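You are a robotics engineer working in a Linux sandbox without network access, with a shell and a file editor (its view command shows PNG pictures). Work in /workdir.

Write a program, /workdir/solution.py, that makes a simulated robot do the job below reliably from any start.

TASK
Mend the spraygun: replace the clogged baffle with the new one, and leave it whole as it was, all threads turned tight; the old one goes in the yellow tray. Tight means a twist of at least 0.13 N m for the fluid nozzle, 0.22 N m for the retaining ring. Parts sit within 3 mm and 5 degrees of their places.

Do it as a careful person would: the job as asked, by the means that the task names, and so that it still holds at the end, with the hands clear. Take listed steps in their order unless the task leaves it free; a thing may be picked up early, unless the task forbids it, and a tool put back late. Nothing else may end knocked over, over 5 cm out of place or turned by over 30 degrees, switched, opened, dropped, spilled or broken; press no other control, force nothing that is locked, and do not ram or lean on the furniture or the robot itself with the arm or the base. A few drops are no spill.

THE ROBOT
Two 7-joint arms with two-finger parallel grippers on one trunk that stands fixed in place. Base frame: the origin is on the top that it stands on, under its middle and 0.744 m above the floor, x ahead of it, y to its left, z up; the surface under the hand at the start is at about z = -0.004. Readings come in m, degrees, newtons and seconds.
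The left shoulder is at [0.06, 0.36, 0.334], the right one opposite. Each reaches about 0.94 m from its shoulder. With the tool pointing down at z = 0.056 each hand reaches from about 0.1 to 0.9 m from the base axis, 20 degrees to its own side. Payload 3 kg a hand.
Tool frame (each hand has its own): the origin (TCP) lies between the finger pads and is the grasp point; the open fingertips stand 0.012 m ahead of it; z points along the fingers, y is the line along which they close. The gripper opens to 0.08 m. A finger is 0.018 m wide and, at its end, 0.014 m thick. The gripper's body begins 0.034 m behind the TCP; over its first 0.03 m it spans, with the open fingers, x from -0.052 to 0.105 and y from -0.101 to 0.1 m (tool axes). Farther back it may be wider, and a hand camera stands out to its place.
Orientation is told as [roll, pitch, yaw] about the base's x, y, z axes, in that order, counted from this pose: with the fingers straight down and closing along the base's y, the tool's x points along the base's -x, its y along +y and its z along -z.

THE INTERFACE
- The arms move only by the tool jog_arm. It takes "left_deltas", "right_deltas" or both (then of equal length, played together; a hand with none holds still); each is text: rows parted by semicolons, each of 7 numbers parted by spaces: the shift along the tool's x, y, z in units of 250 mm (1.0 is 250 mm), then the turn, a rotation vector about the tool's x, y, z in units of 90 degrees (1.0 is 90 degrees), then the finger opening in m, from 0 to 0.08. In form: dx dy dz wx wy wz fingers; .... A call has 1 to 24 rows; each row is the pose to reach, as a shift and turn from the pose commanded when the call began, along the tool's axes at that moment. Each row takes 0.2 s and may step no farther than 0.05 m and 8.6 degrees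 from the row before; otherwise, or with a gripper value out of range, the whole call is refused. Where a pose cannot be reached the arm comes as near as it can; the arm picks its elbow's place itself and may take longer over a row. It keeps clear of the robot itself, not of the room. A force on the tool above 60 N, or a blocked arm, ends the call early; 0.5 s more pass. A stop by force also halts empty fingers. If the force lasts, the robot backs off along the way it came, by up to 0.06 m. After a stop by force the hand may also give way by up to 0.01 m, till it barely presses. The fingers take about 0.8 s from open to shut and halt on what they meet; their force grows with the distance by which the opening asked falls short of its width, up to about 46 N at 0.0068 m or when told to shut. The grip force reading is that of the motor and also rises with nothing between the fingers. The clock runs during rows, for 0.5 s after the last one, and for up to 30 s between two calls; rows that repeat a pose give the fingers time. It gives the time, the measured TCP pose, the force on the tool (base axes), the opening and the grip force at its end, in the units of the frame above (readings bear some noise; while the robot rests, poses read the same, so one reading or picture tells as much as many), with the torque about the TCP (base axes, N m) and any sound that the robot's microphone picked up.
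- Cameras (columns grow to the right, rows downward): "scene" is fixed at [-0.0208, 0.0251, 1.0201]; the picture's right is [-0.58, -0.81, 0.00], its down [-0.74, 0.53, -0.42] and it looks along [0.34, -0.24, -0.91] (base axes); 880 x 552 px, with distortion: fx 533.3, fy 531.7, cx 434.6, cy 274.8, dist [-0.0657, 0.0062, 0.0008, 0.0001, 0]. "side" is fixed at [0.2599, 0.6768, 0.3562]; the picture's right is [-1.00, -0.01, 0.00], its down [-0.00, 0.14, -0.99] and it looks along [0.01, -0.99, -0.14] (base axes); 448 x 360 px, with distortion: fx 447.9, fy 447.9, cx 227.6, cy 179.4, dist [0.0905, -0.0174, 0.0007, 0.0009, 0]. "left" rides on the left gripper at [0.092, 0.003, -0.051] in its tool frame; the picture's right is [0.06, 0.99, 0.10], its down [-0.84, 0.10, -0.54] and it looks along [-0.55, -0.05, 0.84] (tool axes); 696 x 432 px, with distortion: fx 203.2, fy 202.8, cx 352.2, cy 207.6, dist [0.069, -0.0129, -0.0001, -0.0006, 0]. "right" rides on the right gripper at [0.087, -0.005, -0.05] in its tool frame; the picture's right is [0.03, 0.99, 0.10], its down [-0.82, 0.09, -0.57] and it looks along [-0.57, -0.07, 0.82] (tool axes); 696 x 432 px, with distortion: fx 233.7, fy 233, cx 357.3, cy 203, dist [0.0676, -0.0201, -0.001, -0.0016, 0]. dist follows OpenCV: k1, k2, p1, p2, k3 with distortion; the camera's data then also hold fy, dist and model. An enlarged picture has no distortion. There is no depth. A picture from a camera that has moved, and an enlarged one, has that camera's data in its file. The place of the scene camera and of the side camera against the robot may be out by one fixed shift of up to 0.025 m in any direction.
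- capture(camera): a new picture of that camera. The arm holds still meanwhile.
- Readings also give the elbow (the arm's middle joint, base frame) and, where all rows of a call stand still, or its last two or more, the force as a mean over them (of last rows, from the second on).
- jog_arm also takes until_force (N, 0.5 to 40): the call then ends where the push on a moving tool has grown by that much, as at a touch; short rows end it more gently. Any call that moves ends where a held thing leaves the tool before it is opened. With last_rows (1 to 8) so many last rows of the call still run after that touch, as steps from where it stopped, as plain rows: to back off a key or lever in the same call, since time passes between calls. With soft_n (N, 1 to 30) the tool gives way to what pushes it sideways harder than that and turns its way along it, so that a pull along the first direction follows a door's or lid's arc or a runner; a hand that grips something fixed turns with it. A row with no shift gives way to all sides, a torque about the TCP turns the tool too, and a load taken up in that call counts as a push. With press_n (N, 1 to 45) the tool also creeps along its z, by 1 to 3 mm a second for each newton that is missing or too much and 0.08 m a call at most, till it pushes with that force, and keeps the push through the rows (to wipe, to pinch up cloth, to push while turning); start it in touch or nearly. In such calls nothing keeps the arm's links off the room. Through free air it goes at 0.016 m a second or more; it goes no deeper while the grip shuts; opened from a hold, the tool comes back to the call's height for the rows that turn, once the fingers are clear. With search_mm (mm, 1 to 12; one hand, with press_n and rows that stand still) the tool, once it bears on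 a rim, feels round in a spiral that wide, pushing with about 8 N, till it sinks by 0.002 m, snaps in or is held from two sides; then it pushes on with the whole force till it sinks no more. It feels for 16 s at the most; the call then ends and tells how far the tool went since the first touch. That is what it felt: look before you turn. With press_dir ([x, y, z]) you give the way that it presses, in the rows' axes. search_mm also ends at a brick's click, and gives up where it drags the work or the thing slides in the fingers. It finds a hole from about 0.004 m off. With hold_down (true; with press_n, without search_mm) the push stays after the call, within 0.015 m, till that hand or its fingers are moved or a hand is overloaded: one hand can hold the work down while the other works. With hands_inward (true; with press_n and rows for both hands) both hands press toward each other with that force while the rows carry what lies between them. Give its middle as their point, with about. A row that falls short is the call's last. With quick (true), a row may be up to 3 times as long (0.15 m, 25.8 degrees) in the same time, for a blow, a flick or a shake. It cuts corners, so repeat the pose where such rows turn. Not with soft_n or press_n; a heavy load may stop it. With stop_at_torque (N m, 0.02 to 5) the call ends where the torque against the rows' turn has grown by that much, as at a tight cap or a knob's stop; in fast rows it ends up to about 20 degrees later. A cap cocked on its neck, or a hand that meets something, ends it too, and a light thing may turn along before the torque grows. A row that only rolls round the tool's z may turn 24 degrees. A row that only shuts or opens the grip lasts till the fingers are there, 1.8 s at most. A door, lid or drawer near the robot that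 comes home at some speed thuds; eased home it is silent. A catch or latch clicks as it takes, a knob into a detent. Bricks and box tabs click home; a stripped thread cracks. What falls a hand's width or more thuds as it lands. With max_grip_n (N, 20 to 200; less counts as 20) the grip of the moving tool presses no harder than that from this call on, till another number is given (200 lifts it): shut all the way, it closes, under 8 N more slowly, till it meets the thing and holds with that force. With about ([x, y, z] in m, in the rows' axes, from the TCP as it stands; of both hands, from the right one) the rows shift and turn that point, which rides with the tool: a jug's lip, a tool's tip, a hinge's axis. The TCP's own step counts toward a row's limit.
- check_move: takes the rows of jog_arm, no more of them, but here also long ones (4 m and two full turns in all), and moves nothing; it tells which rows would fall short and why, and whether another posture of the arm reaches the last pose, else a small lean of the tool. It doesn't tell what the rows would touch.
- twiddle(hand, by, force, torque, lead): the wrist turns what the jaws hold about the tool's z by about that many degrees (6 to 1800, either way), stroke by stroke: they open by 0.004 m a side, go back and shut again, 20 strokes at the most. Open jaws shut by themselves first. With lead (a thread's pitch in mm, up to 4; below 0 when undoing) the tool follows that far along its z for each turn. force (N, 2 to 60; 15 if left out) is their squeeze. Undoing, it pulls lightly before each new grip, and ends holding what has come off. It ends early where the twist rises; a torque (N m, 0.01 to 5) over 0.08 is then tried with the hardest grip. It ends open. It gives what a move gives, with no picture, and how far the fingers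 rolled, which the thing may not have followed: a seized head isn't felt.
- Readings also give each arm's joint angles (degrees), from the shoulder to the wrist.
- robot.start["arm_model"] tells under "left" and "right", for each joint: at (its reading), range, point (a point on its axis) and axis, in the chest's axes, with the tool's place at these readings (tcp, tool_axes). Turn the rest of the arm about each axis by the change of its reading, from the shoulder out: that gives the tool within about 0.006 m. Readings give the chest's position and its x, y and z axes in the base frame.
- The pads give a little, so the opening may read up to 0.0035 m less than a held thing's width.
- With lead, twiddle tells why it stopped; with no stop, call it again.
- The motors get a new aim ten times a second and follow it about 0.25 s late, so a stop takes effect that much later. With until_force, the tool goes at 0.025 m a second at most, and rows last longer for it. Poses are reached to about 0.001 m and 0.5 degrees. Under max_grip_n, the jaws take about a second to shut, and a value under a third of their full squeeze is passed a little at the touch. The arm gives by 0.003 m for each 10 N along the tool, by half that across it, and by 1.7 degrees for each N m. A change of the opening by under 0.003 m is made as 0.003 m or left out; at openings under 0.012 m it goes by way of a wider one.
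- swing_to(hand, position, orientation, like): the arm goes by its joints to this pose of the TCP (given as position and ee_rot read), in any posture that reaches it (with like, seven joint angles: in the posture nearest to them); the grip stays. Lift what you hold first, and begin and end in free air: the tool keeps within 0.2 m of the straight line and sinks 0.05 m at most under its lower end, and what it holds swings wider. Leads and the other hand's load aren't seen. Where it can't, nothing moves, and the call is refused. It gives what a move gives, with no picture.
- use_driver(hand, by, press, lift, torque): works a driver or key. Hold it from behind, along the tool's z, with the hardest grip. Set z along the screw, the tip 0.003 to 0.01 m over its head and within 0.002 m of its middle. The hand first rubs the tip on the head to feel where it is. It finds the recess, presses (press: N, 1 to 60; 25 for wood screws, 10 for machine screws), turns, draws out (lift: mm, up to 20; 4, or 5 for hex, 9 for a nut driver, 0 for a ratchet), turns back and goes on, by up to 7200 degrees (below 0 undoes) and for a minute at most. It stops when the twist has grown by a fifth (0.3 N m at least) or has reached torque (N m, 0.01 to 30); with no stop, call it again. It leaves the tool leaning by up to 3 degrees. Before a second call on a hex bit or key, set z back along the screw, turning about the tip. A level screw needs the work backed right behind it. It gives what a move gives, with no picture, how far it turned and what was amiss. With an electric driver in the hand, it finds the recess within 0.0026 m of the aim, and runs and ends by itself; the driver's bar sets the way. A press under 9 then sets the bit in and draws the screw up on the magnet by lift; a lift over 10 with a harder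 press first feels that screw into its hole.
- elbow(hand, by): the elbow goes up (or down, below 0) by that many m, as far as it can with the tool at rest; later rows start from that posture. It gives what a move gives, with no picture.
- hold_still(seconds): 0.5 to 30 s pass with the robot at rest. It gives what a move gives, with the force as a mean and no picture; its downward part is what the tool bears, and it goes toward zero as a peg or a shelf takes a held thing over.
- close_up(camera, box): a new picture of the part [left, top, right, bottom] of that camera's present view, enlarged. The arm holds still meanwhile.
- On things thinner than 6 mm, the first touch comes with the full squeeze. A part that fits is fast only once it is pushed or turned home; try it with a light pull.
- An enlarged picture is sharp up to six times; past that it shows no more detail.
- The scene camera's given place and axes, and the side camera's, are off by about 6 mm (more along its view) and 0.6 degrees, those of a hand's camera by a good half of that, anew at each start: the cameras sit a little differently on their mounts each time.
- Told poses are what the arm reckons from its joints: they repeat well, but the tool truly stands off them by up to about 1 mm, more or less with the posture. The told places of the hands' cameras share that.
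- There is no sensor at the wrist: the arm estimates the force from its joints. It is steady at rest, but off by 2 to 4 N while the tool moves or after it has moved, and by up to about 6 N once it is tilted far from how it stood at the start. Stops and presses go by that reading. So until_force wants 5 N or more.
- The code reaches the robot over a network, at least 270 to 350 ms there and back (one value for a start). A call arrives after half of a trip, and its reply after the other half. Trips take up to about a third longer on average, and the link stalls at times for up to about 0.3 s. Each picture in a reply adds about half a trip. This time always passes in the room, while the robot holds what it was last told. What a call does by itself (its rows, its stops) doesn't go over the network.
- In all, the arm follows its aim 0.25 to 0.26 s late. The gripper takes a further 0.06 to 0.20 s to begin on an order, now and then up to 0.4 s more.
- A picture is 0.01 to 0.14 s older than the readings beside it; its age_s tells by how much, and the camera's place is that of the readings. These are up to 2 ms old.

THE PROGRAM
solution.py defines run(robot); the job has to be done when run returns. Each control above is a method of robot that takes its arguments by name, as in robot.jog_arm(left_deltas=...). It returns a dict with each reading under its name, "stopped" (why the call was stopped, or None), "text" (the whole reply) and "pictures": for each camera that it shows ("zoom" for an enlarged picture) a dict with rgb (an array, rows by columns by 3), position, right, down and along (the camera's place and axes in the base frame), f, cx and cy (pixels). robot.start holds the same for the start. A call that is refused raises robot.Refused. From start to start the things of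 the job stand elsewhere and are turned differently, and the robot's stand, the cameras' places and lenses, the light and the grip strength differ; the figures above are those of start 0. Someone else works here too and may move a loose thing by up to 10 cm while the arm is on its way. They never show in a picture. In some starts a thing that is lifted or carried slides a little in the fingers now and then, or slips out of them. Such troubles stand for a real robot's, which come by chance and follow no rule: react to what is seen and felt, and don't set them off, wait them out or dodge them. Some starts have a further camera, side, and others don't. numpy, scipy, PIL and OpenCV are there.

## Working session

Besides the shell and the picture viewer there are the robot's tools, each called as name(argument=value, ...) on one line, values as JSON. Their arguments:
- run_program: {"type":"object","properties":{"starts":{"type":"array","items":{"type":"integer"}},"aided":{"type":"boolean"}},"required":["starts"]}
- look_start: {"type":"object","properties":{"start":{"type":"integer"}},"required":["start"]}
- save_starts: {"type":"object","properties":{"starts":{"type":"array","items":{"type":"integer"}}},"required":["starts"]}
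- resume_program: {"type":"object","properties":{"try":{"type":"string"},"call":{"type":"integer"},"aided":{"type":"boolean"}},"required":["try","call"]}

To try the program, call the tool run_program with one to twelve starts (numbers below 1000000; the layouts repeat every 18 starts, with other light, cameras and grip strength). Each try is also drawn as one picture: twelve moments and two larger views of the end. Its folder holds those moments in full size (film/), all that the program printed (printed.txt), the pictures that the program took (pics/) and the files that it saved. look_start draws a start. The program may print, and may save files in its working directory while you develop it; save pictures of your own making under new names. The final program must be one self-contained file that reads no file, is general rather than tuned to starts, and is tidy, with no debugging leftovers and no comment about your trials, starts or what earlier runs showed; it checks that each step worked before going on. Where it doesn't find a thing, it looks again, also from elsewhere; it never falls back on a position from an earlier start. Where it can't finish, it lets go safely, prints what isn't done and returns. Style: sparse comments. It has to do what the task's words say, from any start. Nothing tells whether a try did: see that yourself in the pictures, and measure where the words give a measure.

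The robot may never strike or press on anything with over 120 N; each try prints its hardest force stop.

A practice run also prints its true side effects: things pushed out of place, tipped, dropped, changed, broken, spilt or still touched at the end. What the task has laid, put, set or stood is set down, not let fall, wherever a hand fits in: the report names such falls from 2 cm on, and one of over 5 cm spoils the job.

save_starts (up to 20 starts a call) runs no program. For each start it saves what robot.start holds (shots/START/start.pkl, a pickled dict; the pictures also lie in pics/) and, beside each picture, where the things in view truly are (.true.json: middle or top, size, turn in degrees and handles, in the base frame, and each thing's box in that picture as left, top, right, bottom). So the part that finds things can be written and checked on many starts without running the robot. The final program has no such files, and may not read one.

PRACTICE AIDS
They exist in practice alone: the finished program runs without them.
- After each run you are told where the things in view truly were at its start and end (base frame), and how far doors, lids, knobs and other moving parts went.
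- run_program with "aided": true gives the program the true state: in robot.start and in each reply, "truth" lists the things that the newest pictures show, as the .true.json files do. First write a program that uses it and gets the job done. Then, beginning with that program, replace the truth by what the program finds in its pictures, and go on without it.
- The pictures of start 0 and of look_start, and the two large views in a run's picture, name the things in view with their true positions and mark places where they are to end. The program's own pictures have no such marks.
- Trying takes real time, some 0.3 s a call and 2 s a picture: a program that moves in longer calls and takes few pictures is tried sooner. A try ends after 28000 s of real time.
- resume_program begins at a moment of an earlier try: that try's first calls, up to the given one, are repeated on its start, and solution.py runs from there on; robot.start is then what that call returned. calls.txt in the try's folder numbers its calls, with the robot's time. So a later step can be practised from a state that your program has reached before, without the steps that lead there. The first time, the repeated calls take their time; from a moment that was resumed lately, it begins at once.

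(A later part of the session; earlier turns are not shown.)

```bash
cd /workdir && cat dev/src/e_bench.py
```

```text
# ---------------------------------------------------------------- the bench

CELL = 0.002
NECK_HEIGHT, BLOCK_HEIGHT, PLATE_HEIGHT = 0.137, 0.014, 0.005
GUN_BOXES = [((back * MM, -half * MM, low * MM), (front * MM, half * MM, high * MM)) for back, front, half, low, high in (
    (17, 129, 42, 0, 5), (54, 93, 19, 0, 74), (65, 80, 26, 0, 26), (-28, 43, 12, 20, 108), (-53, 0, 9, 45, 122),
    (0, 96, 10, 20, 104), (0, 128, 10, 20, 66), (0, 161, 8, 25, 48))]
TRAY_SIZE, TRAY_FLOOR = np.array([0.126, 0.096, 0.024]), 0.004
EASEL_RUN, EASEL_RISE, EASEL_DEPTH = 0.362, 0.627, 0.46


def plan_grid(centre, half_x, half_y, z):
    xs, ys = (middle + np.arange(-half, half, CELL) for middle, half in zip(centre, (half_x, half_y)))
    return grid(xs, ys, [z]).reshape(len(xs), len(ys), 3)


def work_area(z):
    return plan_grid((0.3, 0), 0.46, 0.66, z)


def smoothed(plan, sigma):
    return cv2.GaussianBlur(plan.astype(np.float32), (0, 0), sigma / CELL)


def peaks(plan, points, apart, least):
    """(height, point) of a map's peaks, the highest first."""
    tops = (plan == ndimage.maximum_filter(plan, 2 * round(apart / CELL) + 1)) & (plan > least)
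    return sorted(zip(plan[tops], points[tops]), key=lambda peak: -peak[0])


class Bench:
    """What stands on the table, as far as it has been seen."""

    def __init__(self):
        self.table, self.scale = 0.0, 1.05
        self.gun = self.tray = None
        self.easel, self.tins = [], []
        self.ring = Part("retaining ring", RING_SHAPE, BLUE, 38.5, tip=11, seat=-7, leans=(0, 90, 180),
                         thread=Thread(1.25, 4.5, 0.36))
        self.cap = Part("air cap", CAP_SHAPE, BRASS, 24.4, tip=5.5, seat=10.3, period=180,
                        leans=(0, 95, 135, 180))
        self.nozzle = Part("fluid nozzle", NOZZLE_SHAPE, STEEL, 16.8, tip=11.8, foot=8.7, seat=1.6, period=30,
                           leans=(95, 133, 53), thread=Thread(1.0, 2.7, 0.2))
        self.old, self.new = (Part(name, BAFFLE_SHAPE, colour, 24.7, tip=2.2, period=30, leans=(0, 90), grip=25)
                              for name, colour in (("clogged baffle", RED), ("new baffle", WHITE)))
        self.parts = [self.ring, self.cap, self.nozzle, self.old, self.new]
        self.head = Part("gun's head", Shape.stack((CAP_SHAPE, self.cap.seat), (RING_SHAPE, self.ring.seat)), BLUE,
                         period=180)
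        self.block = Part("nozzle rest", BLOCK_SHAPE, WOOD, period=180)

    def seat(self, part, gun=None):
        gun = gun or self.gun
        return Body(part.shape, gun.on_axis(part.seat), self.head.body.axes, self.scale)

    def cap_turn(self, body):
        return wrap(body.yaw - self.head.body.yaw, 180)

    def on_gun(self, body):
        return level_gap(body.middle, self.gun.origin) < 0.02 and abs(body.middle[2] - self.gun.origin[2]) < 0.07

    def fitted(self):
        return [part for part in self.parts if part.body and self.on_gun(part.body)]

    def stacked(self, part):
        """A part, and those that stand on it or under it."""
        return [other for other in self.parts if other.body and level_gap(other.body.middle, part.body.middle) < 0.014
                and self.on_gun(other.body) == self.on_gun(part.body)]

    def in_tray(self, point, margin=0.0):
        return self.tray is not None and np.all(np.abs((point - self.tray.centre) @ self.tray.axes)[:2]
                                                < TRAY_SIZE[:2] / 2 - margin)

    def gun_solids(self):
        foot = self.gun.origin - UP * NECK_HEIGHT * self.scale
        return [Solid.between(*box, foot, self.gun.axes, self.scale) for box in GUN_BOXES] + [
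            Solid.post(self.gun.on_axis(-30), 0.016 * self.scale, 0.028 * self.scale)]

    def block_solids(self):
        top = self.block.body
        return [Solid.between((-0.027, -0.018, -BLOCK_HEIGHT), (0.027, 0.018, -0.001), top.origin, top.axes,
                              self.scale)] if top else []

    def posts(self, parts):
        return [Solid.post(part.body.on_axis(part.shape.low), (part.shape.radius - 1) * self.scale * MM,
                           (part.shape.high - part.shape.low - 2) * self.scale * MM, part.body.axes)
                for part in parts if part.body]

    def solids(self, skip=()):
        """What a hand must keep clear of, but for the robot itself."""
        return ((self.gun_solids() if self.gun else []) + self.block_solids() + self.easel + self.tins
                + [self.tray] * bool(self.tray) + self.posts(part for part in self.parts if part not in skip))

    def floor(self, point):
        """The point on the table, or on the low thing there, under a point."""
        tops = [self.table + TRAY_FLOOR * self.in_tray(point)]
        tops += [solid.centre[2] + solid.half[2] for solid in self.gun_solids()[:1] + self.block_solids() + FOOTPLATES
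                 if solid.distance(np.array([*point[:2], solid.centre[2]])) < 0]
        return np.array([*point[:2], max(tops)])

    def lies(self, part, point):
        """The ways in which a part can rest at about a point."""
        if part is self.block:
            return part.resting(np.array([*point[:2], self.table + BLOCK_HEIGHT * self.scale]), self.scale)
        bodies = part.resting(self.floor(point), self.scale)
        for rest in (self.block, self.new, self.old):
            if part is self.nozzle and rest.body and level_gap(rest.body.origin, point) < 0.03:
                bodies[:0] = part.spun(Body(part.shape, rest.body.on_axis(rest.shape.high - part.foot), scale=self.scale))
        return [body for body in bodies if not self.on_gun(body)]

    def head_places(self, views):
        """Where blue and brass lie together in the most views."""
        points = work_area(self.table + (NECK_HEIGHT + 0.017) * self.scale)
        plans = []
        for view in views:
            tones = view.tones(points)
            plans.append(np.sqrt(smoothed(BLUE.mask(tones), 0.014) * smoothed(BRASS.mask(tones), 0.014)))
        spread = [ndimage.maximum_filter(np.minimum(plan, 0.2), round(0.09 / CELL)) for plan in plans]
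        found = [(height, point, i) for i, plan in enumerate(plans)
                 for height, point in peaks((plan == ndimage.maximum_filter(plan, 21)) * (plan > 0.08)
                                            * (plan + sum(spread) - spread[i]), points, 0.02, 0.08)]
        return sorted(found, key=lambda item: -item[0])

    def likely_places(self, part, views):
        """Patches of a part's colour and size that stand out on most sides."""
        radius = part.shape.radius * self.scale * MM
        points = work_area(self.table + 0.01)
        known = [other.body.middle for other in self.parts + [self.block] if other.body and other is not part]
        tall = (self.easel[:1] + self.tins + self.gun_solids()[1:] + MAST + PEDESTALS
                + self.posts(other for other in self.parts if other is not part))
        found = []
        for i, view in enumerate(views):
            plan, coloured = np.log(view.sample(points) + np.float32(15)), part.colour.mask(view.tones(points))
            sides = []
            for side in map(heading, range(0, 360, 30)):
                def at(share, layer):
                    return np.roll(layer, np.rint(side[:2] * share * radius / CELL).astype(int), (0, 1))
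                sides.append(np.max([np.abs(at(share, plan) - at(1.7, plan)).max(-1) * at(share, coloured)
                                     * (at(1.7, plan)[..., 1] > 3) for share in (0.3, 0.8)], axis=0))
            score = smoothed(np.sort(np.minimum(sides, 0.4), axis=0)[1:7].mean(0), CELL)
            clutter = view.without(tall).sample(points).max(-1) == 0
            for height, point in peaks(score * np.where(clutter, 0.3, 1), points, 1.5 * radius, 0.03)[:20]:
                taken = (any(np.linalg.norm(point - other) < 0.018 for other in known)
                         or part is self.block and self.in_tray(point, -0.025))
                far = max(0, level_gap(point, (part.body or self.gun).origin) - 0.25)
                found.append((height * 0.3 ** taken / (1 + 8 * far), point, i))
        return sorted(((height + 0.5 * sum(other[0] for other in found if other[2] != i and level_gap(other[1], point) < 0.02),
                        point, i) for height, point, i in found), key=lambda item: -item[0])

    def find_gun(self, head, views):
        """The gun points from its head toward the dark plate of its stand."""
        plate = grid(np.linspace(0.022, 0.124, 18), np.linspace(-0.039, 0.039, 14), [PLATE_HEIGHT - NECK_HEIGHT])
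        yaws = np.arange(0, 360, 2.0)
        points = np.array([head.origin + plate * head.scale @ turn(UP * yaw).T for yaw in yaws])
        tones = [view.without(MAST + FOOTPLATES + PEDESTALS).tones(points) for view in views]
        score = sum(DARK.mask(t).mean(1) - BARE.mask(t).mean(1) for t in tones)
        yaw = yaws[np.argmax(ndimage.gaussian_filter1d(score, 2, mode="wrap"))]
        to_horns = wrap(head.yaw - yaw, 180)
        self.gun = Body(NECK_SHAPE, head.origin, turn(UP * (yaw + to_horns * (abs(to_horns) < 20))), head.scale)

    def find_tray(self, views, near=None):
        z = self.table + TRAY_SIZE[2] / 2
        points = work_area(z) if near is None else plan_grid(near, 0.22, 0.22, z)
        tones = [view.tones(points) for view in views]
        yellow = np.mean([cv2.morphologyEx(YELLOW.mask(t).astype(np.float32), cv2.MORPH_CLOSE, np.ones((7, 7)))
                          for t in tones], axis=0)
        bare = np.mean([BARE.mask(t) for t in tones], axis=0, dtype=np.float32)
        steps = np.arange(-48, 49) * CELL
        offsets = grid(steps, steps, [0]).reshape(97, 97, 3)
        best = (0.3, None)
        for yaw in range(0, 180, 4):
            outside = Solid((0, 0, 0), (*TRAY_SIZE[:2] / 2, 1), turn(UP * yaw), 0.012).distance(offsets)
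            inner = np.clip(0.5 - outside / 0.012, 0, 1)
            rim = np.clip(1 - np.abs(outside - 0.014) / 0.008, 0, 1)
            score = (cv2.filter2D(yellow, -1, (inner - rim) / inner.sum())
                     - cv2.filter2D(bare, -1, 0.5 * inner / inner.sum()))
            cell = np.unravel_index(score.argmax(), score.shape)
            if score[cell] > best[0]:
                best = (score[cell], Solid(points[cell], TRAY_SIZE / 2, turn(UP * yaw), 0.012, wall=0.006))
        self.tray = best[1] or self.tray
        return best[1] is not None

    def find_easel(self, views):
        """Fits the leaning sheet of the leaflet, starting from straight edges on the table."""
        rim = along_edges([(-0.5, 0, 0), (0.5, 0, 0), (0.5, EASEL_RUN, EASEL_RISE), (-0.5, EASEL_RUN, EASEL_RISE)], 0.06)
        face = grid(np.linspace(-0.47, 0.47, 9), np.linspace(0.05, 0.95, 6)) @ [[1, 0, 0], [0, EASEL_RUN, EASEL_RISE]]
        points = plan_grid(self.gun.origin, 0.6, 0.6, self.table)
        sheets = []
        for view in views:
            plan = cv2.cvtColor(view.sample(points), cv2.COLOR_RGB2GRAY)
            for line in cv2.createLineSegmentDetector(scale=0.5).detect(plan)[0].reshape(-1, 2, 2):
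                a, b = points[0, 0] + np.c_[line[:, ::-1], [0, 0]] * CELL
                along = unit(b - a) * np.sign(np.cross(b - a, a - self.gun.origin)[2])
                if 0.08 < level_gap(a, b) < 0.5 and abs(wrap(bearing(along) - self.gun.yaw, 180)) < 40:
                    sheets += [((a + b) / 2 + along * shift, turn(UP * bearing(along)), width)
                               for width in np.arange(0.38, 0.465, 0.012) for shift in np.arange(-0.2, 0.2, 0.01)
                               if abs(shift) < (width - level_gap(a, b)) / 2 + 0.02]
        if not sheets:
            return
        origins, axes, widths = (np.array(column) for column in zip(*sheets))
        rims, tangents, faces = (np.einsum("nij,mj->nmi", axes, p) * widths[:, None, None] for p in (*rim, face))
        score = 0
        for view in views:
            edges, open_view = Edges(view), view.without(MAST + PEDESTALS + FOOTPLATES)
            field = edges.field * (cv2.erode(open_view.rgb.max(-1), np.ones((7, 7))) > 0)[..., None]
            uv, normals = edges.outline(origins[:, None] + rims, tangents)
            codes = view.sample(origins[:, None] + rims, cv2.GaussianBlur(field, (0, 0), 2))
            tones = open_view.tones(origins[:, None] + faces)
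            score += 7 * widths * (codes * direction_code(normals[..., 0], normals[..., 1])).sum(-1).mean(1)
            score += 0.2 * (tones[..., 2] > 1.25).mean(1) - 0.3 * BARE.mask(tones).mean(1)
        if score.max() > 0.3:
            self.set_easel(*sheets[score.argmax()])

    def set_easel(self, origin, axes, width):
        slope = axes @ turn(X_AXIS * np.degrees(np.arctan2(EASEL_RISE, EASEL_RUN)))
        self.easel = [Solid.between((-0.52, -0.02, -0.25), (0.52, 0.73, 0.01), origin, slope, width),
                      Solid.between((-0.52, 0.25, 0), (0.52, EASEL_DEPTH, 0.45), origin, axes, width)]

    def find_tins(self, views):
        """A tin shows as a big patch of blue."""
        points = plan_grid(self.gun.origin, 0.7, 0.7, self.table + 0.09)
        plans = [smoothed(BLUE.mask(view.without(self.easel[:1] + MAST + FOOTPLATES).tones(points)), 0.045)
                 for view in views]
        self.tins = [Solid.post(self.floor(point), 0.075, 0.14)
                     for _, point in peaks(np.max(plans, axis=0), points, 0.1, 0.1)
                     if level_gap(point, self.gun.origin) > 0.35]

    def free_spots(self, views):
        """Bare places on the table near the gun."""
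        points = plan_grid(self.gun.origin, 0.3, 0.3, self.table)
        bare = np.mean([smoothed(BARE.mask(view.tones(points)), 0.02) ** 4 for view in views], axis=0)
        points, bare = points[::8, ::8].reshape(-1, 3), bare[::8, ::8].ravel()
        bare *= np.linalg.norm((points - self.gun.origin)[:, :2], axis=1) < 0.3
        return points[bare >= min(0.5, 0.7 * bare.max())]
```

```bash
cd /workdir && cat dev/src/f_hands.py
```

```text
# ---------------------------------------------------------------- moving among the things

LOOKOUTS = [(0.40, 0.40, 0.45, -100, 12), (0.42, 0.24, 0.43, -150, 10), (0.32, 0.26, 0.43, -35, 15)]
ASIDE, READY = (0.30, 0.66, 0.46, 6, 0), (0.38, 0.06, 0.44, -88, 0)
HIGH = 0.42
YAWS = range(0, 360, 15)
TILTS = (0, -10, 10, -18, 20, -26, 30, 40, 48)
AMPLE, SCANT = 0.02, 0.003
EASY, HOPELESS = 90, 600


def way_to(pose, rise, back):
    """From a hover along the fingers, then straight down to the pose."""
    above = shifted(pose, UP * rise)
    return [shifted(above, -back * tool_axes(pose)[:, 2]), above, pose]


def gaps(clouds, solids):
    """How near each cloud of points comes to any of the solids."""
    middles = clouds.mean(1)
    reach = np.linalg.norm(clouds[0] - middles[0], axis=1).max() + AMPLE
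    least = np.full(len(clouds), AMPLE)
    for solid in solids:
        near = (solid.distance(middles) < reach) & (least > -AMPLE)
        if near.any():
            least[near] = np.minimum(least[near], solid.distance(clouds[near]).min(1))
    return least


def crowding(room):
    return 120 * max(0, 1 - room / AMPLE) ** 2


class Hands:
    """Both arms; one works while the other stands aside."""

    def __init__(self, robot, bench):
        readings = dict(robot.start)
        self.bench = bench
        self.arms = [Arm(robot, side, readings) for side in ("left", "right")]
        self.working = self.arms[0]
        self.failures = []
        self.random = np.random.default_rng(0)
        self.ready = {arm: arm.chain.upright(arm.mirrored(READY)).q for arm in self.arms}
        self.frame = {arm: PEDESTALS + KEPT_CLEAR + [
            Solid.rod(*ends, radius + 0.012)
            for ends, radius in zip(other.chain.upright(other.mirrored(ASIDE)).links, Chain.RADII)]
            for arm, other in (self.arms, self.arms[::-1])}

    def room(self, arm, poses, opening, solids, hold=None):
        """The hand's clearance at each pose; the fingers need much less of it."""
        points, axes = np.array(poses)[:, None, :3], np.array([tool_axes(pose).T for pose in poses])
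        solids, hand = solids + MAST + self.frame[arm], points + HAND_SKIN @ axes
        least = [2 * (hand[..., 2].min(1) - self.bench.table), gaps(hand, solids),
                 3 * gaps(points + finger_skin(opening) @ axes, solids)]
        if hold:
            least.append(gaps(points + hold.world(hold.shape.skin[::4]) @ axes, solids))
        return np.min(least, axis=0)

    def slack(self, arm, postures, solids):
        """The arm's clearance in each posture; there is none where it misses its pose."""
        links = np.array([posture.links for posture in postures])
        balls = np.linspace(links[:, 2:, 0], links[:, 2:, 1], 4, axis=2)
        shoulder = np.linalg.norm(balls[..., None, :] - links[:, None, None, 0], axis=-1).min(-1) - 0.085
        apart = np.min([shoulder, balls[..., 2] - self.bench.table]
                       + [solid.distance(balls) for solid in solids + MAST + self.frame[arm]], axis=0)
        return np.minimum((apart.min(2) - Chain.RADII[2:]).min(1), [-posture.miss or 1 for posture in postures])

    def sees(self, arm, pose, point, solids):
        ahead = (point - pose[:3]) @ tool_axes(pose)
        if not (0.035 < ahead[2] < 0.21 and np.hypot(*ahead[:2]) < 0.8 * ahead[2]):
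            return False
        eye = arm.camera.told_at(pose[:3], tool_axes(pose)).origin
        return gaps(point + np.outer(np.linspace(0.15, 1, 25), eye - point)[None], solids + MAST)[0] > 0.006

    def doubt(self, arm, pose):
        """What it costs to be near a pose that has let the arm down before."""
        offsets = [(pose - failed) / [0.03, 0.03, 0.05, 40, 20] for other, failed in self.failures if other is arm]
        return sum(20 * np.exp(-offset[:3] @ offset[:3]) + 60 * np.exp(-offset @ offset) for offset in offsets)

    def ranked(self, arm, ways, opening, skip, target, each=3, least=SCANT):
        """(cost, way) of the best few ways for each tilt that have the least room asked, the cheapest first."""
        ways = [[make_pose(pose[:3], *arm.unwound(way[-1])[3:]) for pose in way] for way in ways]
        if not ways:
            return []
        solids, kept = self.bench.solids(skip), []
        rooms = self.room(arm, np.vstack(ways), opening, solids).reshape(len(ways), -1).min(1)
        rated = [(way[0][4] ** 2 / 20 + ((way[0][3] - arm.chain.easy_yaw(way[-1])) / 40) ** 2 + crowding(room)
                  + 50 * (not self.sees(arm, way[0], target, solids)) + self.doubt(arm, way[-1]), way)
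                 for room, way in zip(rooms, ways) if room > least]
        for cost, way in sorted(rated, key=lambda item: item[0]):
            if cost < HOPELESS and sum(abs(other[0][4] - way[0][4]) < 2 and total < cost + 20
                                       for total, other in kept) < each:
                postures = self.from_ready(arm, self.ready[arm], way)
                slack, spare = self.slack(arm, postures, solids).min(), min(posture.spare for posture in postures)
                if slack > least:
                    kept.append((cost + crowding(slack) + max(0, 7 - spare) ** 2, way))
        kept.sort(key=lambda item: item[0])
        return [(cost, way) for i, (cost, way) in enumerate(kept)
                if sum(abs(other[0][4] - way[0][4]) < 2 for _, other in kept[:i]) < each]

    def lack(self, arm, q, start, route, way, opening, solids, hold):
        """How much clearance a route lacks, and the joint angles at its end."""
        poses = np.array([start] + arm.steps([start, *route], 0.022, 12))
        covered = np.r_[0, np.cumsum(np.linalg.norm(np.diff(poses[:, :3], axis=0), axis=1))]
        postures = arm.chain.trace(q, [*poses, *way[1:]])
        slack = self.slack(arm, postures, solids)
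        lack = 5 * max(0, -slack[-len(way):].min())
        for room in (self.room(arm, poses, opening, solids, hold), slack[:len(poses)]):
            ramps = np.minimum(room[0] + 0.04 * covered, max(room[-1], SCANT) + 0.04 * (covered[-1] - covered))
            lack += np.maximum(np.minimum(ramps, AMPLE) - SCANT - room, 0).sum()
        return lack, postures[len(poses) - 1].q

    def routes(self, arm, q, start, way, opening, load=None, hold=None):
        """Clear routes to the start of a way, each with the joint angles there.

        Routes that go up, across and down are tried first; then the least bad one is varied.
        """
        solids, goal = self.bench.solids([load]), way[0]
        low = max(start[2], goal[2])
        plain = [np.array([at_height(pose, z) for pose in (start, (start + goal) / 2, goal)] + [goal])
                 for z in [low] + [z for z in (0.13, 0.24, 0.3, 0.37) if z > low + 0.02]]
        plain.append(np.linspace(start, goal, 5)[1:])
        best, least = None, np.inf
        for _ in range(120):
            if plain:
                route = plain.pop(0)
            else:
                route = best.copy()
                change = self.random.normal(0, self.random.uniform(0.3, 1.5), 5) * [0.05, 0.05, 0.05, 25, 8]
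                route[:3] += np.outer(self.random.uniform(-0.5, 1, 3).clip(0), change)
                route[:3, 2] = np.minimum(route[:3, 2], max(low, HIGH))
            lack, end = self.lack(arm, q, start, route, way, opening, solids, hold)
            if not lack:
                yield list(route), end
            elif lack < least or best is None:
                best, least = route, lack
            if best is None and not plain:
                return

    def go(self, arm, way, onward=None, part=None, hold=None):
        """Goes to the start of a way if the robot can follow it, and can then carry the part along the way onward.

        Gives the way that cannot be followed, if any.
        """
        failing = way
        routes = self.routes(arm, arm.joints, arm.pose, way, arm.width, arm.load, arm.load and arm.load.hold)
        for route, q in islice(routes, 2):
            if arm.can_follow(route + way[1:]):
                failing = onward
                if not onward or any(arm.can_follow(route + more + onward[1:]) for more, _ in
                                     islice(self.routes(arm, q, way[0], onward, part.width * MM, part, hold), 2)):
                    return arm.move(*route, stride=0.025 if arm.load else 0.04)
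        return failing

    def travel(self, arm, way, *onward):
        """Tells whether the arm got there; if need be, it starts anew from its ready posture."""
        self.use(arm)
        failing = self.go(arm, way, *onward)
        if failing and arm.point[2] < HIGH:
            self.send(arm, READY)
            failing = self.go(arm, way, *onward)
        if failing:
            self.failures.append((arm, failing[-1]))
        return not failing

    def send(self, arm, left_pose):
        """Takes an arm to a high pose given for the left one, or to its mirror image."""
        pose = arm.mirrored(left_pose)
        if arm.point[2] < HIGH and all(self.go(arm, [arm.mirrored(READY)]) for _ in range(4)):
            raise Trouble(f"the {arm.side} arm found no way up")
        q = self.ready[arm] if left_pose is READY else arm.chain.upright(pose).q
        return np.abs(arm.joints - q).max() < 8 or arm.swing(pose, q)

    def from_ready(self, arm, q, way):
        return arm.chain.trace(q, arm.steps([arm.mirrored(READY), way[0]], 0.07, 35) + way)[-len(way):]

    def choose_postures(self):
        """Swivels each ready posture so that the arm has room at the gun's head, even if it drifts."""
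        swivels, head = np.arange(-90, 91, 30), self.bench.head.body.middle
        for arm in self.arms:
            way = way_to(make_pose(head, arm.chain.easy_yaw(head)), 0.03, 0.03)
            options = [arm.chain.upright(arm.mirrored(READY), swivel).q for swivel in swivels]
            slacks = [self.slack(arm, self.from_ready(arm, q, way), self.bench.solids()).min() for q in options]
            worth = np.minimum(ndimage.minimum_filter(slacks, 3), 0.03) - 1e-4 * np.abs(swivels)
            self.ready[arm] = options[worth.argmax()]

    def use(self, arm):
        other = self.arms[arm is self.arms[0]]
        if arm is not self.working or other.point[2] > HIGH:
            self.send(other, ASIDE)
        self.working = arm
        if arm.point[2] > HIGH:
            self.send(arm, READY)

    def switching(self, arm):
        return 35 * (arm is not self.working and self.working.point[2] < HIGH)

    def rise(self):
        for arm in self.arms:
            if arm.point[2] < HIGH + 0.01:
                arm.move(at_height(arm.pose, HIGH + 0.02))

    def viewpoint(self, point, solids, arms):
        options = [(np.inf, None, None)]
        for back in (0.07, 0.13, 0.19):
            for arm in sorted(arms, key=lambda other: other is not self.working):
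                extra = 300 * (back - 0.07) + self.switching(arm)
                if all(option[0] > extra for option in options):
                    ways = [way_to(make_pose(point, yaw, tilt), 0, back)[:1] for yaw in YAWS for tilt in (0, -20, 25)]
                    ways = [way for way in ways if self.sees(arm, way[0], point, solids)]
                    options += [(cost + extra, arm, way) for cost, way in self.ranked(arm, ways, arm.width, (), point, 1)]
        return min(options, key=lambda option: option[0])[1:]

    def peer_at(self, point, skip, arms):
        """Brings the camera of one of the arms to where it sees a point from near; gives that arm."""
        solids = self.bench.solids(skip)
        for arm in arms:
            if self.sees(arm, arm.pose, point, solids):
                return arm
        for _ in range(5):
            arm, way = self.viewpoint(point, solids, arms)
            if arm is None or self.travel(arm, way):
                return arm
        return None

    def back_off(self):
        """After trouble: frees the working hand from whatever it is at."""
        arm = self.working
        if not arm.load:
            arm.open(max(arm.width + 0.012, 0.03))
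        solids, hold = self.bench.solids([arm.load]), arm.load and arm.load.hold
        ends = [arm.pose] + [shifted(arm.pose, 0.06 * way) for way in (UP, -arm.axes[:, 2])]
        rooms = self.room(arm, ends, arm.width, solids, hold)
        if rooms[0] < AMPLE or arm.point[2] < 0.05:
            arm.follow([ends[1 + rooms[1:].argmax()]], 0.008)
```

```bash
cd /workdir && cat dev/src/g_job.py
```

```text
# ---------------------------------------------------------------- looking

FAINT, SEEN, SURE = 0.27, 0.34, 0.52


class Eyes:
    def __init__(self, robot, bench, hands):
        self.bench, self.hands = bench, hands
        self.cameras = [Camera(robot, "scene")] + [arm.camera for arm in hands.arms]
        self.spots = self.first_views = None

    def survey(self, lookout=None):
        """A picture from each camera, with the empty hands at a lookout if one is given."""
        for arm in sorted(self.hands.arms, key=lambda arm: arm is not self.hands.working):
            if lookout and not arm.load:
                self.hands.send(arm, lookout)
                arm.open()
        return [self.capture(camera) for camera in self.cameras]

    def capture(self, camera):
        return camera.capture().without([solid for arm in self.hands.arms for solid in arm.solids()])

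    def take_stock(self):
        """Finds the gun and the things round it, and trues the cameras up on the gun's head."""
        bench, hands = self.bench, self.hands
        hands.rise()
        table = plan_grid((0.27, 0), 0.18, 0.3, bench.table)
        for camera, view in zip(self.cameras, self.survey(LOOKOUTS[0])):
            colours = view.without(MAST + PEDESTALS).sample(table).reshape(-1, 3)
            camera.grey = np.median(colours[colours.min(1) > 0], axis=0)
        pads = [arm.camera.sight_pads() for arm in hands.arms]
        views = self.find_head()
        bench.find_gun(bench.head.body, views)
        bench.find_easel(views)
        heads = {arm: self.measure_head(arm, sightings) for arm, sightings in zip(hands.arms, pads)}
        heads = {arm: head for arm, head in heads.items() if head}
        if not heads:
            raise Trouble("no hand got a close look at the gun's head")
        first, last = list(heads.values())[0], list(heads.values())[-1]
        bench.scale = (first.scale + last.scale) / 2
        bench.head.body = Body(first.shape, (first.origin + last.origin) / 2,
                               turn(UP * (first.yaw + wrap(last.yaw - first.yaw, 180) / 2)), bench.scale)
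        bench.table = bench.head.body.origin[2] - NECK_HEIGHT * bench.scale
        for arm, head in heads.items():
            arm.gun = Body(NECK_SHAPE, head.origin, scale=bench.scale)
        for part in (bench.old, bench.nozzle, bench.cap, bench.ring):
            part.body = bench.seat(part, bench.head.body)
        self.survey(LOOKOUTS[0])
        self.align_scene()
        views = self.survey()
        bench.find_gun(bench.head.body, views)
        bench.find_easel(views)
        bench.find_tins(views[1:])
        bench.find_tray(views)
        hands.choose_postures()
        self.spots, self.first_views = bench.free_spots(views), views
        places = bench.likely_places(bench.block, views)
        blocks = self.sightings(bench.block, [place for place in places if level_gap(place[1], bench.gun.origin) < 0.35][:4])
        bench.block.body = blocks[0] if blocks else None

    def align_scene(self):
        head, scene = self.bench.head, self.cameras[0]
        view = scene.close_up(head.body.middle, 0.085)
        seen = view and spot(view, [head.body], head.colour, 0.055, view.axes[:, 2], 0, (0, 0, 0))
        if seen and seen.support > SEEN:
            scene.correction[:3] += scene.told().axes.T @ (head.body.origin - seen.body.origin)

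    def sight_head(self, camera, point, within):
        """The head stands the higher over the table, the bigger the gun is."""
        bench, view = self.bench, camera.close_up(point, 0.04 + within)
        if view is None:
            return None
        ray, guesses = unit(point - view.origin), []
        for scale in (1.05, 0.9, 0.95, 1.0, 1.1, 1.15):
            body = Body(bench.head.shape, UP * (bench.table + NECK_HEIGHT * scale), scale=scale)
            middle = point + ray * (body.middle[2] - point[2]) / ray[2]
            guesses += bench.head.spun(body.moved(middle - body.middle))
        seen = spot(view, guesses, bench.head.colour, within, UP, 0.004, (0, 0, 0))
        return seen if seen.support > SEEN else None

    def find_head(self):
        for lookout in LOOKOUTS:
            places = self.bench.head_places(self.survey(lookout))[:6]
            for _, point, i in sorted(places, key=lambda place: 0.2 * (place[2] == 0) - place[0]):
                seen = self.sight_head(self.cameras[i], point, 0.025)
                if seen:
                    self.bench.head.body, self.bench.scale = seen.body, seen.body.scale
                    self.align_scene()
                    return self.survey()
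        raise Trouble("the spray gun was not found")

    def measure_head(self, arm, pads):
        """Views the head from three sides, and solves for its place and size and the camera's error."""
        hands, camera, head = self.hands, arm.camera, self.bench.head.body
        sightings = []
        for height, sides in ((0.13, (-50, 0, 50)), (0.07, (-100, -70, -40)), (0.07, (0, 20, -20)), (0.07, (100, 70, 40))):
            poses = [make_pose(head.middle + UP * height, arm.chain.easy_yaw(head.middle) + side) for side in sides]
            if not any(hands.ranked(arm, [[pose]], arm.width, (), head.middle) and hands.travel(arm, [pose])
                       for pose in poses):
                return None
            seen = self.sight_head(camera, head.middle, 0.2 * height)
            if seen:
                head = seen.body
                sightings.append((seen.edges, seen.edges.view, camera.told().axes))
        if len(sightings) < 3:
            return None

        def scene(x):
            body = head.moved(x[6:9], UP * x[9], x[10])
            return [(edges, camera.nudged(view, axes, x), *(pad or [body])) for edges, view, axes, *pad in sightings + pads]

        x = refine(scene, [0.002] * 3 + [0.4] * 3 + [0.005] * 3 + [5, 0.04], blurs=(8, 6, 4, 3, 2, 2, 1.4, 1, 1, 0.8))
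        head = scene(x)[0][2]
        if min(edges.support(head) for edges, _, _ in sightings) < SEEN:
            return None
        camera.correction += x[:6]
        return head

    def screens(self, part):
        bench = self.bench
        return ([bench.gun] + [other.body for other in bench.parts if other.body and other is not part]
                + bench.block_solids() * (part is not bench.block))

    def sight_loose(self, camera, part, point, within):
        view, screens = camera.close_up(point, part.shape.radius * MM + 0.014 + within), self.screens(part)
        if view is None:
            return Sighting(0.0, None, None)
        flat = spot(view, self.bench.lies(part, point), part.colour, within, UP, 0.3 * MM, (1, 1, 8), screens)
        if flat.body.lean > 45:
            rolled = [flat.body.moved(side * unit(np.cross(flat.body.axes[:, 2], UP))) for side in (-0.0045, 0.0045)]
            flat = surest([flat] + [polish(view, body, part.colour, UP, 0.3 * MM, (1, 1, 8), screens) for body in rolled])
        propped = polish(view, flat.body, part.colour, UP, 0.003, (8, 8, 8), screens)
        return propped if propped.support > max(flat.support, SEEN) + 0.08 else flat

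    def sight_on_gun(self, arm, part):
        seat = self.bench.seat(part, arm.gun)
        view = arm.camera.close_up(seat.middle + UP * 0.004, seat.reach + 0.012)
        guesses = part.spun(seat) + [seat.moved(UP * 0.006, 20 * heading(side)) for side in range(0, 360, 45)]
        guesses += [seat.moved(UP * part.thread.length * MM)] if part.thread else []
        return spot(view, guesses, part.colour, 0.014, unit((view.origin - seat.origin) * [1, 1, 0]), 0.15 * MM,
                    (4, 4, 10), self.screens(part))

    def look_at(self, part, arm=None, within=0.014):
        """Looks from near whether a part is about where it was last seen, and just how it lies."""
        bench, hands = self.bench, self.hands
        arm = hands.peer_at(part.body.middle, bench.stacked(part), [arm] if arm else hands.arms)
        if arm is None:
            return False
        if bench.on_gun(part.body):
            seen = self.sight_on_gun(arm, part)
        else:
            seen = self.sight_loose(arm.camera, part, part.body.middle, within)
        if seen.support < FAINT or seen.support < SEEN and np.linalg.norm(seen.body.middle - part.body.middle) > 0.003:
            return False
        part.seen_as(seen.body)
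        return True

    def sight_in_hand(self, arm, within):
        """Between the fingers, the load can only slide and pitch."""
        part = arm.load
        view = arm.camera.in_tool_frame(arm.camera.close_up(arm.carried(part.hold).middle, part.hold.reach + within))
        ray, fingers = unit(part.hold.middle - view.origin), finger_solids(arm.width)
        guesses = [part.hold.moved(ray * depth, Y_AXIS * pitch) for depth in (*np.arange(0, 0.6 * within, 0.004), -0.004)
                   for pitch in (0, -8, 8, -16, 16, -28, 28)]
        slid = spot(view, guesses, part.colour, within, ray, 0.002, (1, 8, 3), fingers).body
        slid = polish(view, squared_up(slid), part.colour, Y_AXIS, 0.5 * MM, (0.3, 4, 1), fingers)
        kept = surest([polish(view, hold, part.colour, X_AXIS, 0.1 * MM, (0.3, 1, 1), fingers)
                       for hold in (part.spun(part.hold) if part.thread else [part.hold])])
        return slid if slid.support > kept.support + 0.06 else kept

    def look_in_hand(self, arm):
        for within in (0.01, 0.028):
            seen = self.sight_in_hand(arm, within)
            if seen.support > SEEN:
                arm.load.hold = seen.body
                return

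    def sightings(self, part, places):
        """The bodies that the cameras make out at likely places, the surest first."""
        found = []
        for _, point, i in places:
            seen = self.sight_loose(self.cameras[i], part, point, 0.026)
            if seen.support > FAINT:
                found.append(seen)
                if seen.support > SURE:
                    break
        return [seen.body for seen in sorted(found, key=lambda seen: -seen.support)]

    def locate(self, part):
        """Looks for a part where it should be, or under where it fell, and then all over."""
        bench, last = self.bench, part.body
        guesses = [(last, 0.014)] * bool(last)
        if part.lost:
            guesses = [(bench.seat(part), 0.014)] * int(level_gap(last.middle, bench.gun.origin) < 0.03)
            last = last.moved(UP * (bench.floor(last.middle)[2] - last.bottom))
            guesses, part.lost = guesses + [(last, 0.04)], False
        for part.body, within in guesses:
            if self.look_at(part, within=within):
                return
        tried = bench.likely_places(part, self.first_views)[:20] if last else []
        for lookout in [None] * bool(last) + LOOKOUTS:
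            views = self.survey(lookout)
            if lookout:
                bench.find_tray(views)
            places = sorted(bench.likely_places(part, views), key=lambda place: -place[0] * 0.6 ** sum(
                level_gap(place[1], point) < 0.015 for _, point, _ in tried))[:8 if lookout else 3]
            likeliest = [bench.lies(part, point)[0] for _, point, _ in places[:1]]
            for part.body in self.sightings(part, places)[:2] + likeliest:
                if self.look_at(part, within=0.024):
                    return
            tried, part.body = tried + places * bool(lookout), last
        raise Trouble(f"the {part.name} was not found")

    def find_tray(self):
        if not any(self.bench.find_tray(self.survey(lookout)) for lookout in LOOKOUTS):
            raise Trouble("the yellow tray was not found")


# ---------------------------------------------------------------- places for a part

class Place:
    """Somewhere to put a part: it may be set down at these leans, and goes in by depth."""

    leans, depth, slack = (0, -12, 12, -24, 24, -34, 34), 0.0, 0.004

    def __init__(self, eyes, part, cost=0):
        self.eyes, self.bench, self.part, self.cost = eyes, eyes.bench, part, cost

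    def neighbours(self):
        return []

    def yaws(self, hold, tilt):
        return YAWS

    def pose(self, hold, point, yaw, tilt):
        axes = tool_axes(make_pose(point, yaw, tilt))
        lift = self.part.shape.radius * hold.scale * MM * np.hypot(*(axes @ hold.axes[:, 2])[:2])
        return make_pose(point + UP * lift - axes @ hold.on_axis(self.part.foot), yaw, tilt)

    def way(self, pose):
        return way_to(pose, 0.016, 0.05)

    def ways(self, arm, hold):
        tilts = [wrap(upright_tilt(hold) + lean) for lean in self.leans]
        tilts = [tilt for tilt in tilts if abs(tilt) < 88 and abs(tilt) <= abs(tilts[0]) + 0.1]
        return [(point, [self.way(self.pose(hold, point, yaw, tilt)) for tilt in tilts for yaw in self.yaws(hold, tilt)])
                for point in self.points(arm)]

    def expected(self, held):
        """How the part will stand once it is let go."""
        foot = held.on_axis(self.part.foot)
        foot[2] -= self.part.shape.radius * held.scale * MM * np.sin(np.radians(held.lean))
        axes = turn(unit(np.cross(held.axes[:, 2], UP)) * held.lean) @ held.axes
        return Body(held.shape, foot - UP * self.part.foot * held.scale * MM, axes, held.scale)


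class OnTable(Place):
    room, choices = 0.13, 2

    def points(self, arm):
        bench, spots = self.bench, self.eyes.spots
        tall = bench.gun_solids() + bench.easel + MAST + PEDESTALS
        cost = np.linalg.norm((spots - bench.gun.origin)[:, :2], axis=1)
        for solids, height, wanted in ((tall, 0.05, self.room), (bench.solids([self.part]) + FOOTPLATES, 0.005, 0.075)):
            cost += 8 * np.maximum(wanted - np.min([solid.distance(spots + UP * height) for solid in solids], axis=0), 0)
        cost += 5 * np.maximum(np.abs(np.linalg.norm((spots - arm.chain.points[0])[:, :2], axis=1) - 0.5) - 0.15, 0)
        cost += 5 * np.maximum(0.14 - spots[:, 0], 0) + [bench.in_tray(spot) for spot in spots]
        for _ in range(self.choices):
            best = spots[cost.argmin()]
            cost += np.linalg.norm(spots - best, axis=1) < 0.4 * self.room
            yield best

    def confirm(self, arm, point):
        view = self.eyes.capture(arm.camera)
        tones = view.tones(plan_grid(point, 0.022, 0.022, point[2]))
        if (tones[..., 1] > 0.3).mean() > 0.15 or tones[..., 2].std() > 0.2 * tones[..., 2].mean():
            self.eyes.spots = self.eyes.spots[np.linalg.norm(self.eyes.spots - point, axis=1) > 0.05]

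    def holds(self, body):
        return not self.bench.on_gun(body)


class Elsewhere(OnTable):
    def __init__(self, eyes, part):
        super().__init__(eyes, part)
        self.origin = part.body.origin

    def holds(self, body):
        return level_gap(body.origin, self.origin) > 0.03


class Lying(OnTable):
    room, choices = 0.2, 4

    def __init__(self, eyes, part, leans, cost=0):
        super().__init__(eyes, part, cost)
        self.leans = leans

    def pose(self, hold, point, yaw, tilt):
        held = in_frame(hold, 0, tool_axes(make_pose(point, yaw, tilt)).T)
< truncated lines 301-465 >
...            tilt = way[0][4]
                cost += place.cost + 15 * rank + 4 * abs(wrap(tilt - upright_tilt(hold), 90)) + 12 * max(0, abs(tilt) - 50)
                if cost < best.cost:
                    best = Setting(cost, way, place, point)
        return best

    def plan(self, part, places, tilts):
        """The cheapest grip from which a part can be set down at one of the places, with that way and the hold."""
        best, lowest, known = None, np.inf, {}
        for grasp in self.grasps(part, tilts):
            hold = hold_at(part.body, grasp.way[-1][:3], tool_axes(grasp.way[-1]))
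            if not places:
                return grasp, None, hold
            for place in places:
                key = grasp.arm, place, round(upright_tilt(hold) / 4), round(place.yaws(hold, 0)[0])
                if grasp.cost + place.cost < lowest:
                    known[key] = known.get(key) or self.setting(grasp.arm, hold, place)
                    if grasp.cost + known[key].cost < lowest:
                        lowest, best = grasp.cost + known[key].cost, (grasp, known[key].way, hold)
        return best

    def reach_for(self, part, places, tilts):
        for _ in range(8):
            plan = self.plan(part, places, tilts)
            if plan is None:
                break
            grasp, onward, hold = plan
            grasp.arm.open(min(grasp.arm.opening, self.opening(part)))
            if self.hands.travel(grasp.arm, grasp.way, onward, part, hold):
                return grasp
        if not self.bench.on_gun(part.body):
            self.fetch(part)
        raise Trouble(f"no good grip was found on the {part.name}")

    def carry(self, arm, places):
        for _ in range(8):
            best = Setting(np.inf, None, None, None)
            for place in places:
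                if place.cost < best.cost:
                    best = min(best, self.setting(arm, arm.load.hold, place), key=lambda setting: setting.cost)
            if best.way is None:
                break
            if self.hands.travel(arm, best.way):
                return best
        raise Trouble(f"no way was found to set the {arm.load.name} down")

    def close_in(self, part, places, tilts=TILTS):
        """Brings open fingers round a part, with a last look from just above it."""
        _, arm, way, short = self.reach_for(part, places, tilts)
        before = part.body
        if self.hands.sees(arm, arm.pose, before.middle, self.bench.solids(self.bench.stacked(part))):
            if not self.eyes.look_at(part, arm) or np.linalg.norm(part.body.middle - before.middle) > 0.008:
                raise Trouble(f"the {part.name} has been moved")
        if part.thread and OnGun(self.eyes, part).holds(part.body):
            part.body = Body(part.shape, [*arm.gun.origin[:2], part.body.origin[2]], scale=self.bench.scale)
        way = self.grasp(part, *way[-1][3:], short)
        arm.open(self.opening(part))
        self.descend(arm, way)
        return arm, way

    def descend(self, arm, way):
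        arm.move(way[0], stride=0.01)
        if not (arm.ease_to(way[1], 0.005) and arm.ease_to(way[2], 0.004)):
            self.hands.failures.append((arm, way[2]))
            raise Trouble("the fingers met something on their way down")
        arm.settle(way[2])

    def recentre(self, arm, part, pose):
        """Gives the wrist room again for the strokes of a twiddle."""
        arm.open(self.opening(part))
        arm.move(at_height(pose, arm.point[2]), stride=0.004)

    def comes_away(self, arm, part):
        arm.shut(part.grip)
        return not arm.feel(shifted(arm.pose, UP * 0.008), 0.001, 9)

    def unscrew(self, arm, part, pose):
        """A part can catch at the very end of its thread; a quarter turn forward frees it."""
        thread = part.thread
        undone = (part.body.origin - self.bench.seat(part, arm.gun).origin)[2] / MM
        for _ in range(10):
            if undone > thread.length - 0.8 and self.comes_away(arm, part):
                return
            rolled, stopped = arm.twiddle(by=-1080, force=60, lead=-thread.pitch)
            undone += thread.pitch * rolled / 360
            if "come off" in stopped:
                return
            if arm.point[2] > pose[2] + (thread.length + 4) * MM:
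                break
            if "too hard" in stopped and undone > 1:
                arm.twiddle(by=90, force=25, lead=thread.pitch)
            elif rolled < 500:
                self.recentre(arm, part, pose)
        raise Trouble(f"the {part.name} did not come off its thread")

    def pick(self, part, places):
        threaded = part.thread and OnGun(self.eyes, part).holds(part.body)
        arm, way = self.close_in(part, places, (0,) if threaded else TILTS)
        hold = hold_at(part.body, arm.point, arm.axes)
        if threaded:
            self.unscrew(arm, part, way[2])
        elif abs(arm.shut(part.grip) - part.width * self.bench.scale * MM) > 0.004:
            raise Trouble(f"the fingers did not close on the {part.name}")
        self.lift(arm, part, hold, way)

    def lift(self, arm, part, hold, way):
        arm.load, part.hold, part.body, part.fallen = part, hold, None, False
        start = arm.pose
        arm.move(shifted(start, way[1][:3] - way[2][:3]), shifted(start, way[0][:3] - way[2][:3]), stride=0.006)

    def lower(self, arm, place, pose):
        """Lowers the load till it bears on something; tells whether that is as deep as it should go."""
        entry = shifted(pose, UP * (place.depth + 0.004))
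        if not arm.ease_to(entry, 0.005):
            return False
        arm.settle(entry)
        for _ in range(3):
            touched = arm.feel(shifted(pose, -UP * (place.slack + 0.004)), 0.0015 + place.depth / 40)
            if arm.point[2] < pose[2] + place.slack:
                return touched
            arm.move(at_height(pose, arm.point[2] + 0.002))
        if place.depth:
            arm.stand(8, press_n=9, search_mm=3, press_dir=(-UP @ arm.axes).round(3).tolist())
        return arm.point[2] < pose[2] + place.slack

    def put(self, arm, places):
        part = arm.load
        self.eyes.look_in_hand(arm)
        _, way, place, point = self.carry(arm, places)
        place.confirm(arm, point)
        near = [other for other in place.points(arm) if level_gap(other, point) < 0.012]
        if not near:
            raise Trouble(f"the place for the {part.name} has changed")
        lean = way[0][4] - upright_tilt(part.hold)
        self.eyes.look_in_hand(arm)
        tilt = wrap(upright_tilt(part.hold) + lean)
        if abs(tilt - way[0][4]) > 8:
            raise Trouble(f"the {part.name} has turned in the fingers")
        yaw = way[0][3] + min((wrap(yaw - way[0][3]) for yaw in place.yaws(part.hold, tilt)), key=abs)
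        self.set_down(arm, place, place.way(place.pose(part.hold, near[0], yaw, tilt)))

    def set_down(self, arm, place, way):
        part = arm.load
        arm.move(way[0], stride=0.01)
        if not (arm.ease_to(way[1], 0.005) and self.lower(arm, place, way[2])):
            self.hands.failures.append((arm, way[2]))
            arm.move(at_height(arm.pose, max(way[1][2], arm.point[2])), way[0], stride=0.006)
            raise Trouble(f"the {part.name} did not go into its place")
        part.body = place.expected(arm.carried(part.hold))
        place.cost *= 2.5
        arm.open(arm.width + 0.013)
        arm.move(way[1], way[0], stride=0.012)

    def fetch(self, part):
        """Moves a part that no proper grip reaches into the open: by any grip, and lying as it does."""
        for _, arm, way, _ in self.grasps(part, TILTS, anyhow=True)[:8]:
            arm.open(self.opening(part, anyhow=True))
            if self.hands.travel(arm, way):
                self.descend(arm, way)
                arm.shut(part.grip)
                self.lift(arm, part, in_frame(part.body, arm.point, arm.axes), way)
                setting = self.carry(arm, [Lying(self.eyes, part, [way[0][4] - upright_tilt(part.hold)])])
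                return self.set_down(arm, setting.place, setting.way)

    def bring(self, part, *places):
        """Takes a part to one of the places, by way of others if need be, till it is seen there.

        One that has merely fallen there is set down properly.
        """
        hands, stopovers, tries = self.hands, self.stopovers(part), 0
        for attempts_left in range(self.ATTEMPTS, -1, -1):
            try:
                if not hands.working.load:
                    self.eyes.locate(part)
                    if any(place.holds(part.body) for place in places) and not (part.fallen and attempts_left > 4):
                        return
                    if not attempts_left:
                        break
                    tries = 0
                    self.pick(part, [*places, *stopovers])
                tries += 1
                self.put(hands.working, [*places, *stopovers] if tries % 3 else stopovers)
            except self.troubles as trouble:
                self.recover(trouble)
        raise Trouble(f"the {part.name} could not be brought to its place")

    def stopovers(self, part):
        """Places from which a part can be taken anew, with a better grip."""
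        bench, eyes = self.bench, self.eyes
        rests = [InRest(eyes, rest, 300) for rest in (bench.block, bench.old)]
        return ((rests if part is bench.nozzle else [OnTable(eyes, part, 200)])
                + [OnGun(eyes, part, 300), OnItsSide(eyes, part, 600)])

    def recover(self, trouble):
        print(f"{trouble}; trying again")
        try:
            self.hands.back_off()
        except self.troubles as further:
            print(further)

    def tighten(self, part):
        """Screws a part down till it takes the twist twice over, and is seen on its seat."""
        arm, way = self.close_in(part, [], (0,))
        thread, seat = part.thread, self.bench.seat(part, arm.gun)
        home, stops = arm.point[2] + seat.origin[2] - part.body.origin[2], 0
        for _ in range(9):
            turns = 0 if stops else (arm.point[2] - home) / MM / thread.pitch
            if turns > 0:
                order = dict(by=min(round(360 * turns) + 120, 900), force=25, lead=thread.pitch)
            else:
                order = dict(by=60 if stops else 240, force=45, lead=0.2)
            rolled, stopped = arm.twiddle(torque=thread.torque, **order)
            stops = stops * (rolled < 30) + ("torque" in stopped)
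            if stops == 2:
                break
            if "no room" in stopped:
                self.recentre(arm, part, way[2])
        arm.open(self.opening(part))
        arm.move(at_height(arm.pose, way[0][2]), stride=0.012)
        part.body = seat
        if not (self.eyes.look_at(part, arm) and part.body.origin[2] < seat.origin[2] + 1.0 * MM):
            raise Trouble(f"the {part.name} did not screw down to its seat")
        if not stops:
            print(f"the {part.name} is seated and as tight as the fingers can turn it")

    def cap_is_square(self):
        cap = self.bench.cap
        if not self.eyes.look_at(cap):
            raise Trouble("the air cap is not seen under the ring")
        return abs(self.bench.cap_turn(cap.body)) < 3

    def square_cap(self):
        """The ring can drag the air cap round; its horns have to point as they did."""
        cap = self.bench.cap
        for _ in range(3):
            if self.cap_is_square():
                return
            arm, way = self.close_in(cap, [], (0,))
            arm.shut(cap.grip)
            arm.move(make_pose(way[2][:3], way[2][3] - self.bench.cap_turn(cap.body)))
            arm.open(self.opening(cap))
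            arm.move(at_height(arm.pose, way[0][2]), stride=0.012)

    def fit(self, part):
        for _ in range(3):
            self.bring(part, OnGun(self.eyes, part))
            try:
                if part is self.bench.ring:
                    self.square_cap()
                if part.thread:
                    self.tighten(part)
                if part is not self.bench.ring or self.cap_is_square():
                    return
            except self.troubles as trouble:
                self.recover(trouble)
        raise Trouble(f"the {part.name} does not sit as it should")

    def take_nozzle_out(self):
        """The nozzle waits in its rest or, where no hand gets at that, in the new baffle."""
        bench, eyes = self.bench, self.eyes
        rests = [InRest(eyes, bench.block), InRest(eyes, bench.new, 150)]
        for _ in range(3):
            if self.plan(bench.nozzle, rests, (0,)):
                break
            self.bring(bench.new, Elsewhere(eyes, bench.new))
        self.bring(bench.nozzle, *rests)

    def fit_baffle(self):
        bench = self.bench
        if bench.new in bench.stacked(bench.nozzle):
            self.bring(bench.nozzle, InRest(self.eyes, bench.old))
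        self.fit(bench.new)

    def steps(self):
        bench, eyes = self.bench, self.eyes
        return [("find the gun", eyes.take_stock),
                ("find the new baffle", lambda: eyes.locate(bench.new)),
                ("take the retaining ring off", lambda: self.bring(bench.ring, OnTable(eyes, bench.ring))),
                ("take the air cap off", lambda: self.bring(bench.cap, OnTable(eyes, bench.cap))),
                ("take the fluid nozzle out", self.take_nozzle_out),
                ("put the clogged baffle in the tray", lambda: self.bring(bench.old, InTray(eyes, bench.old))),
                ("fit the new baffle", self.fit_baffle),
                ("fit and tighten the fluid nozzle", lambda: self.fit(bench.nozzle)),
                ("fit the air cap", lambda: self.fit(bench.cap)),
                ("fit and tighten the retaining ring", lambda: self.fit(bench.ring)),
                ("see that the clogged baffle is in the tray", lambda: self.bring(bench.old, InTray(eyes, bench.old)))]

    def leave(self):
        """Sets down what is still held, at worst straight under the hand, and takes the hands clear."""
        for attempt in range(5):
            try:
                arm = self.hands.working
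                if arm.load and attempt < 2:
                    self.put(arm, self.stopovers(arm.load))
                elif arm.load:
                    start = arm.pose
                    arm.feel(at_height(start, self.bench.table), 0.005)
                    arm.open(arm.width + 0.013)
                    arm.move(start, stride=0.012)
                return self.hands.send(arm, ASIDE)
            except self.troubles as trouble:
                self.recover(trouble)


def run(robot):
    job = Job(robot)
    steps = job.steps()
    try:
        while steps:
            steps[0][1]()
            print(f"done: {steps.pop(0)[0]}")
    except job.troubles as trouble:
        print(f"stopped: {trouble}")
        print("not done: " + "; ".join(name for name, _ in steps))
    job.leave()
```

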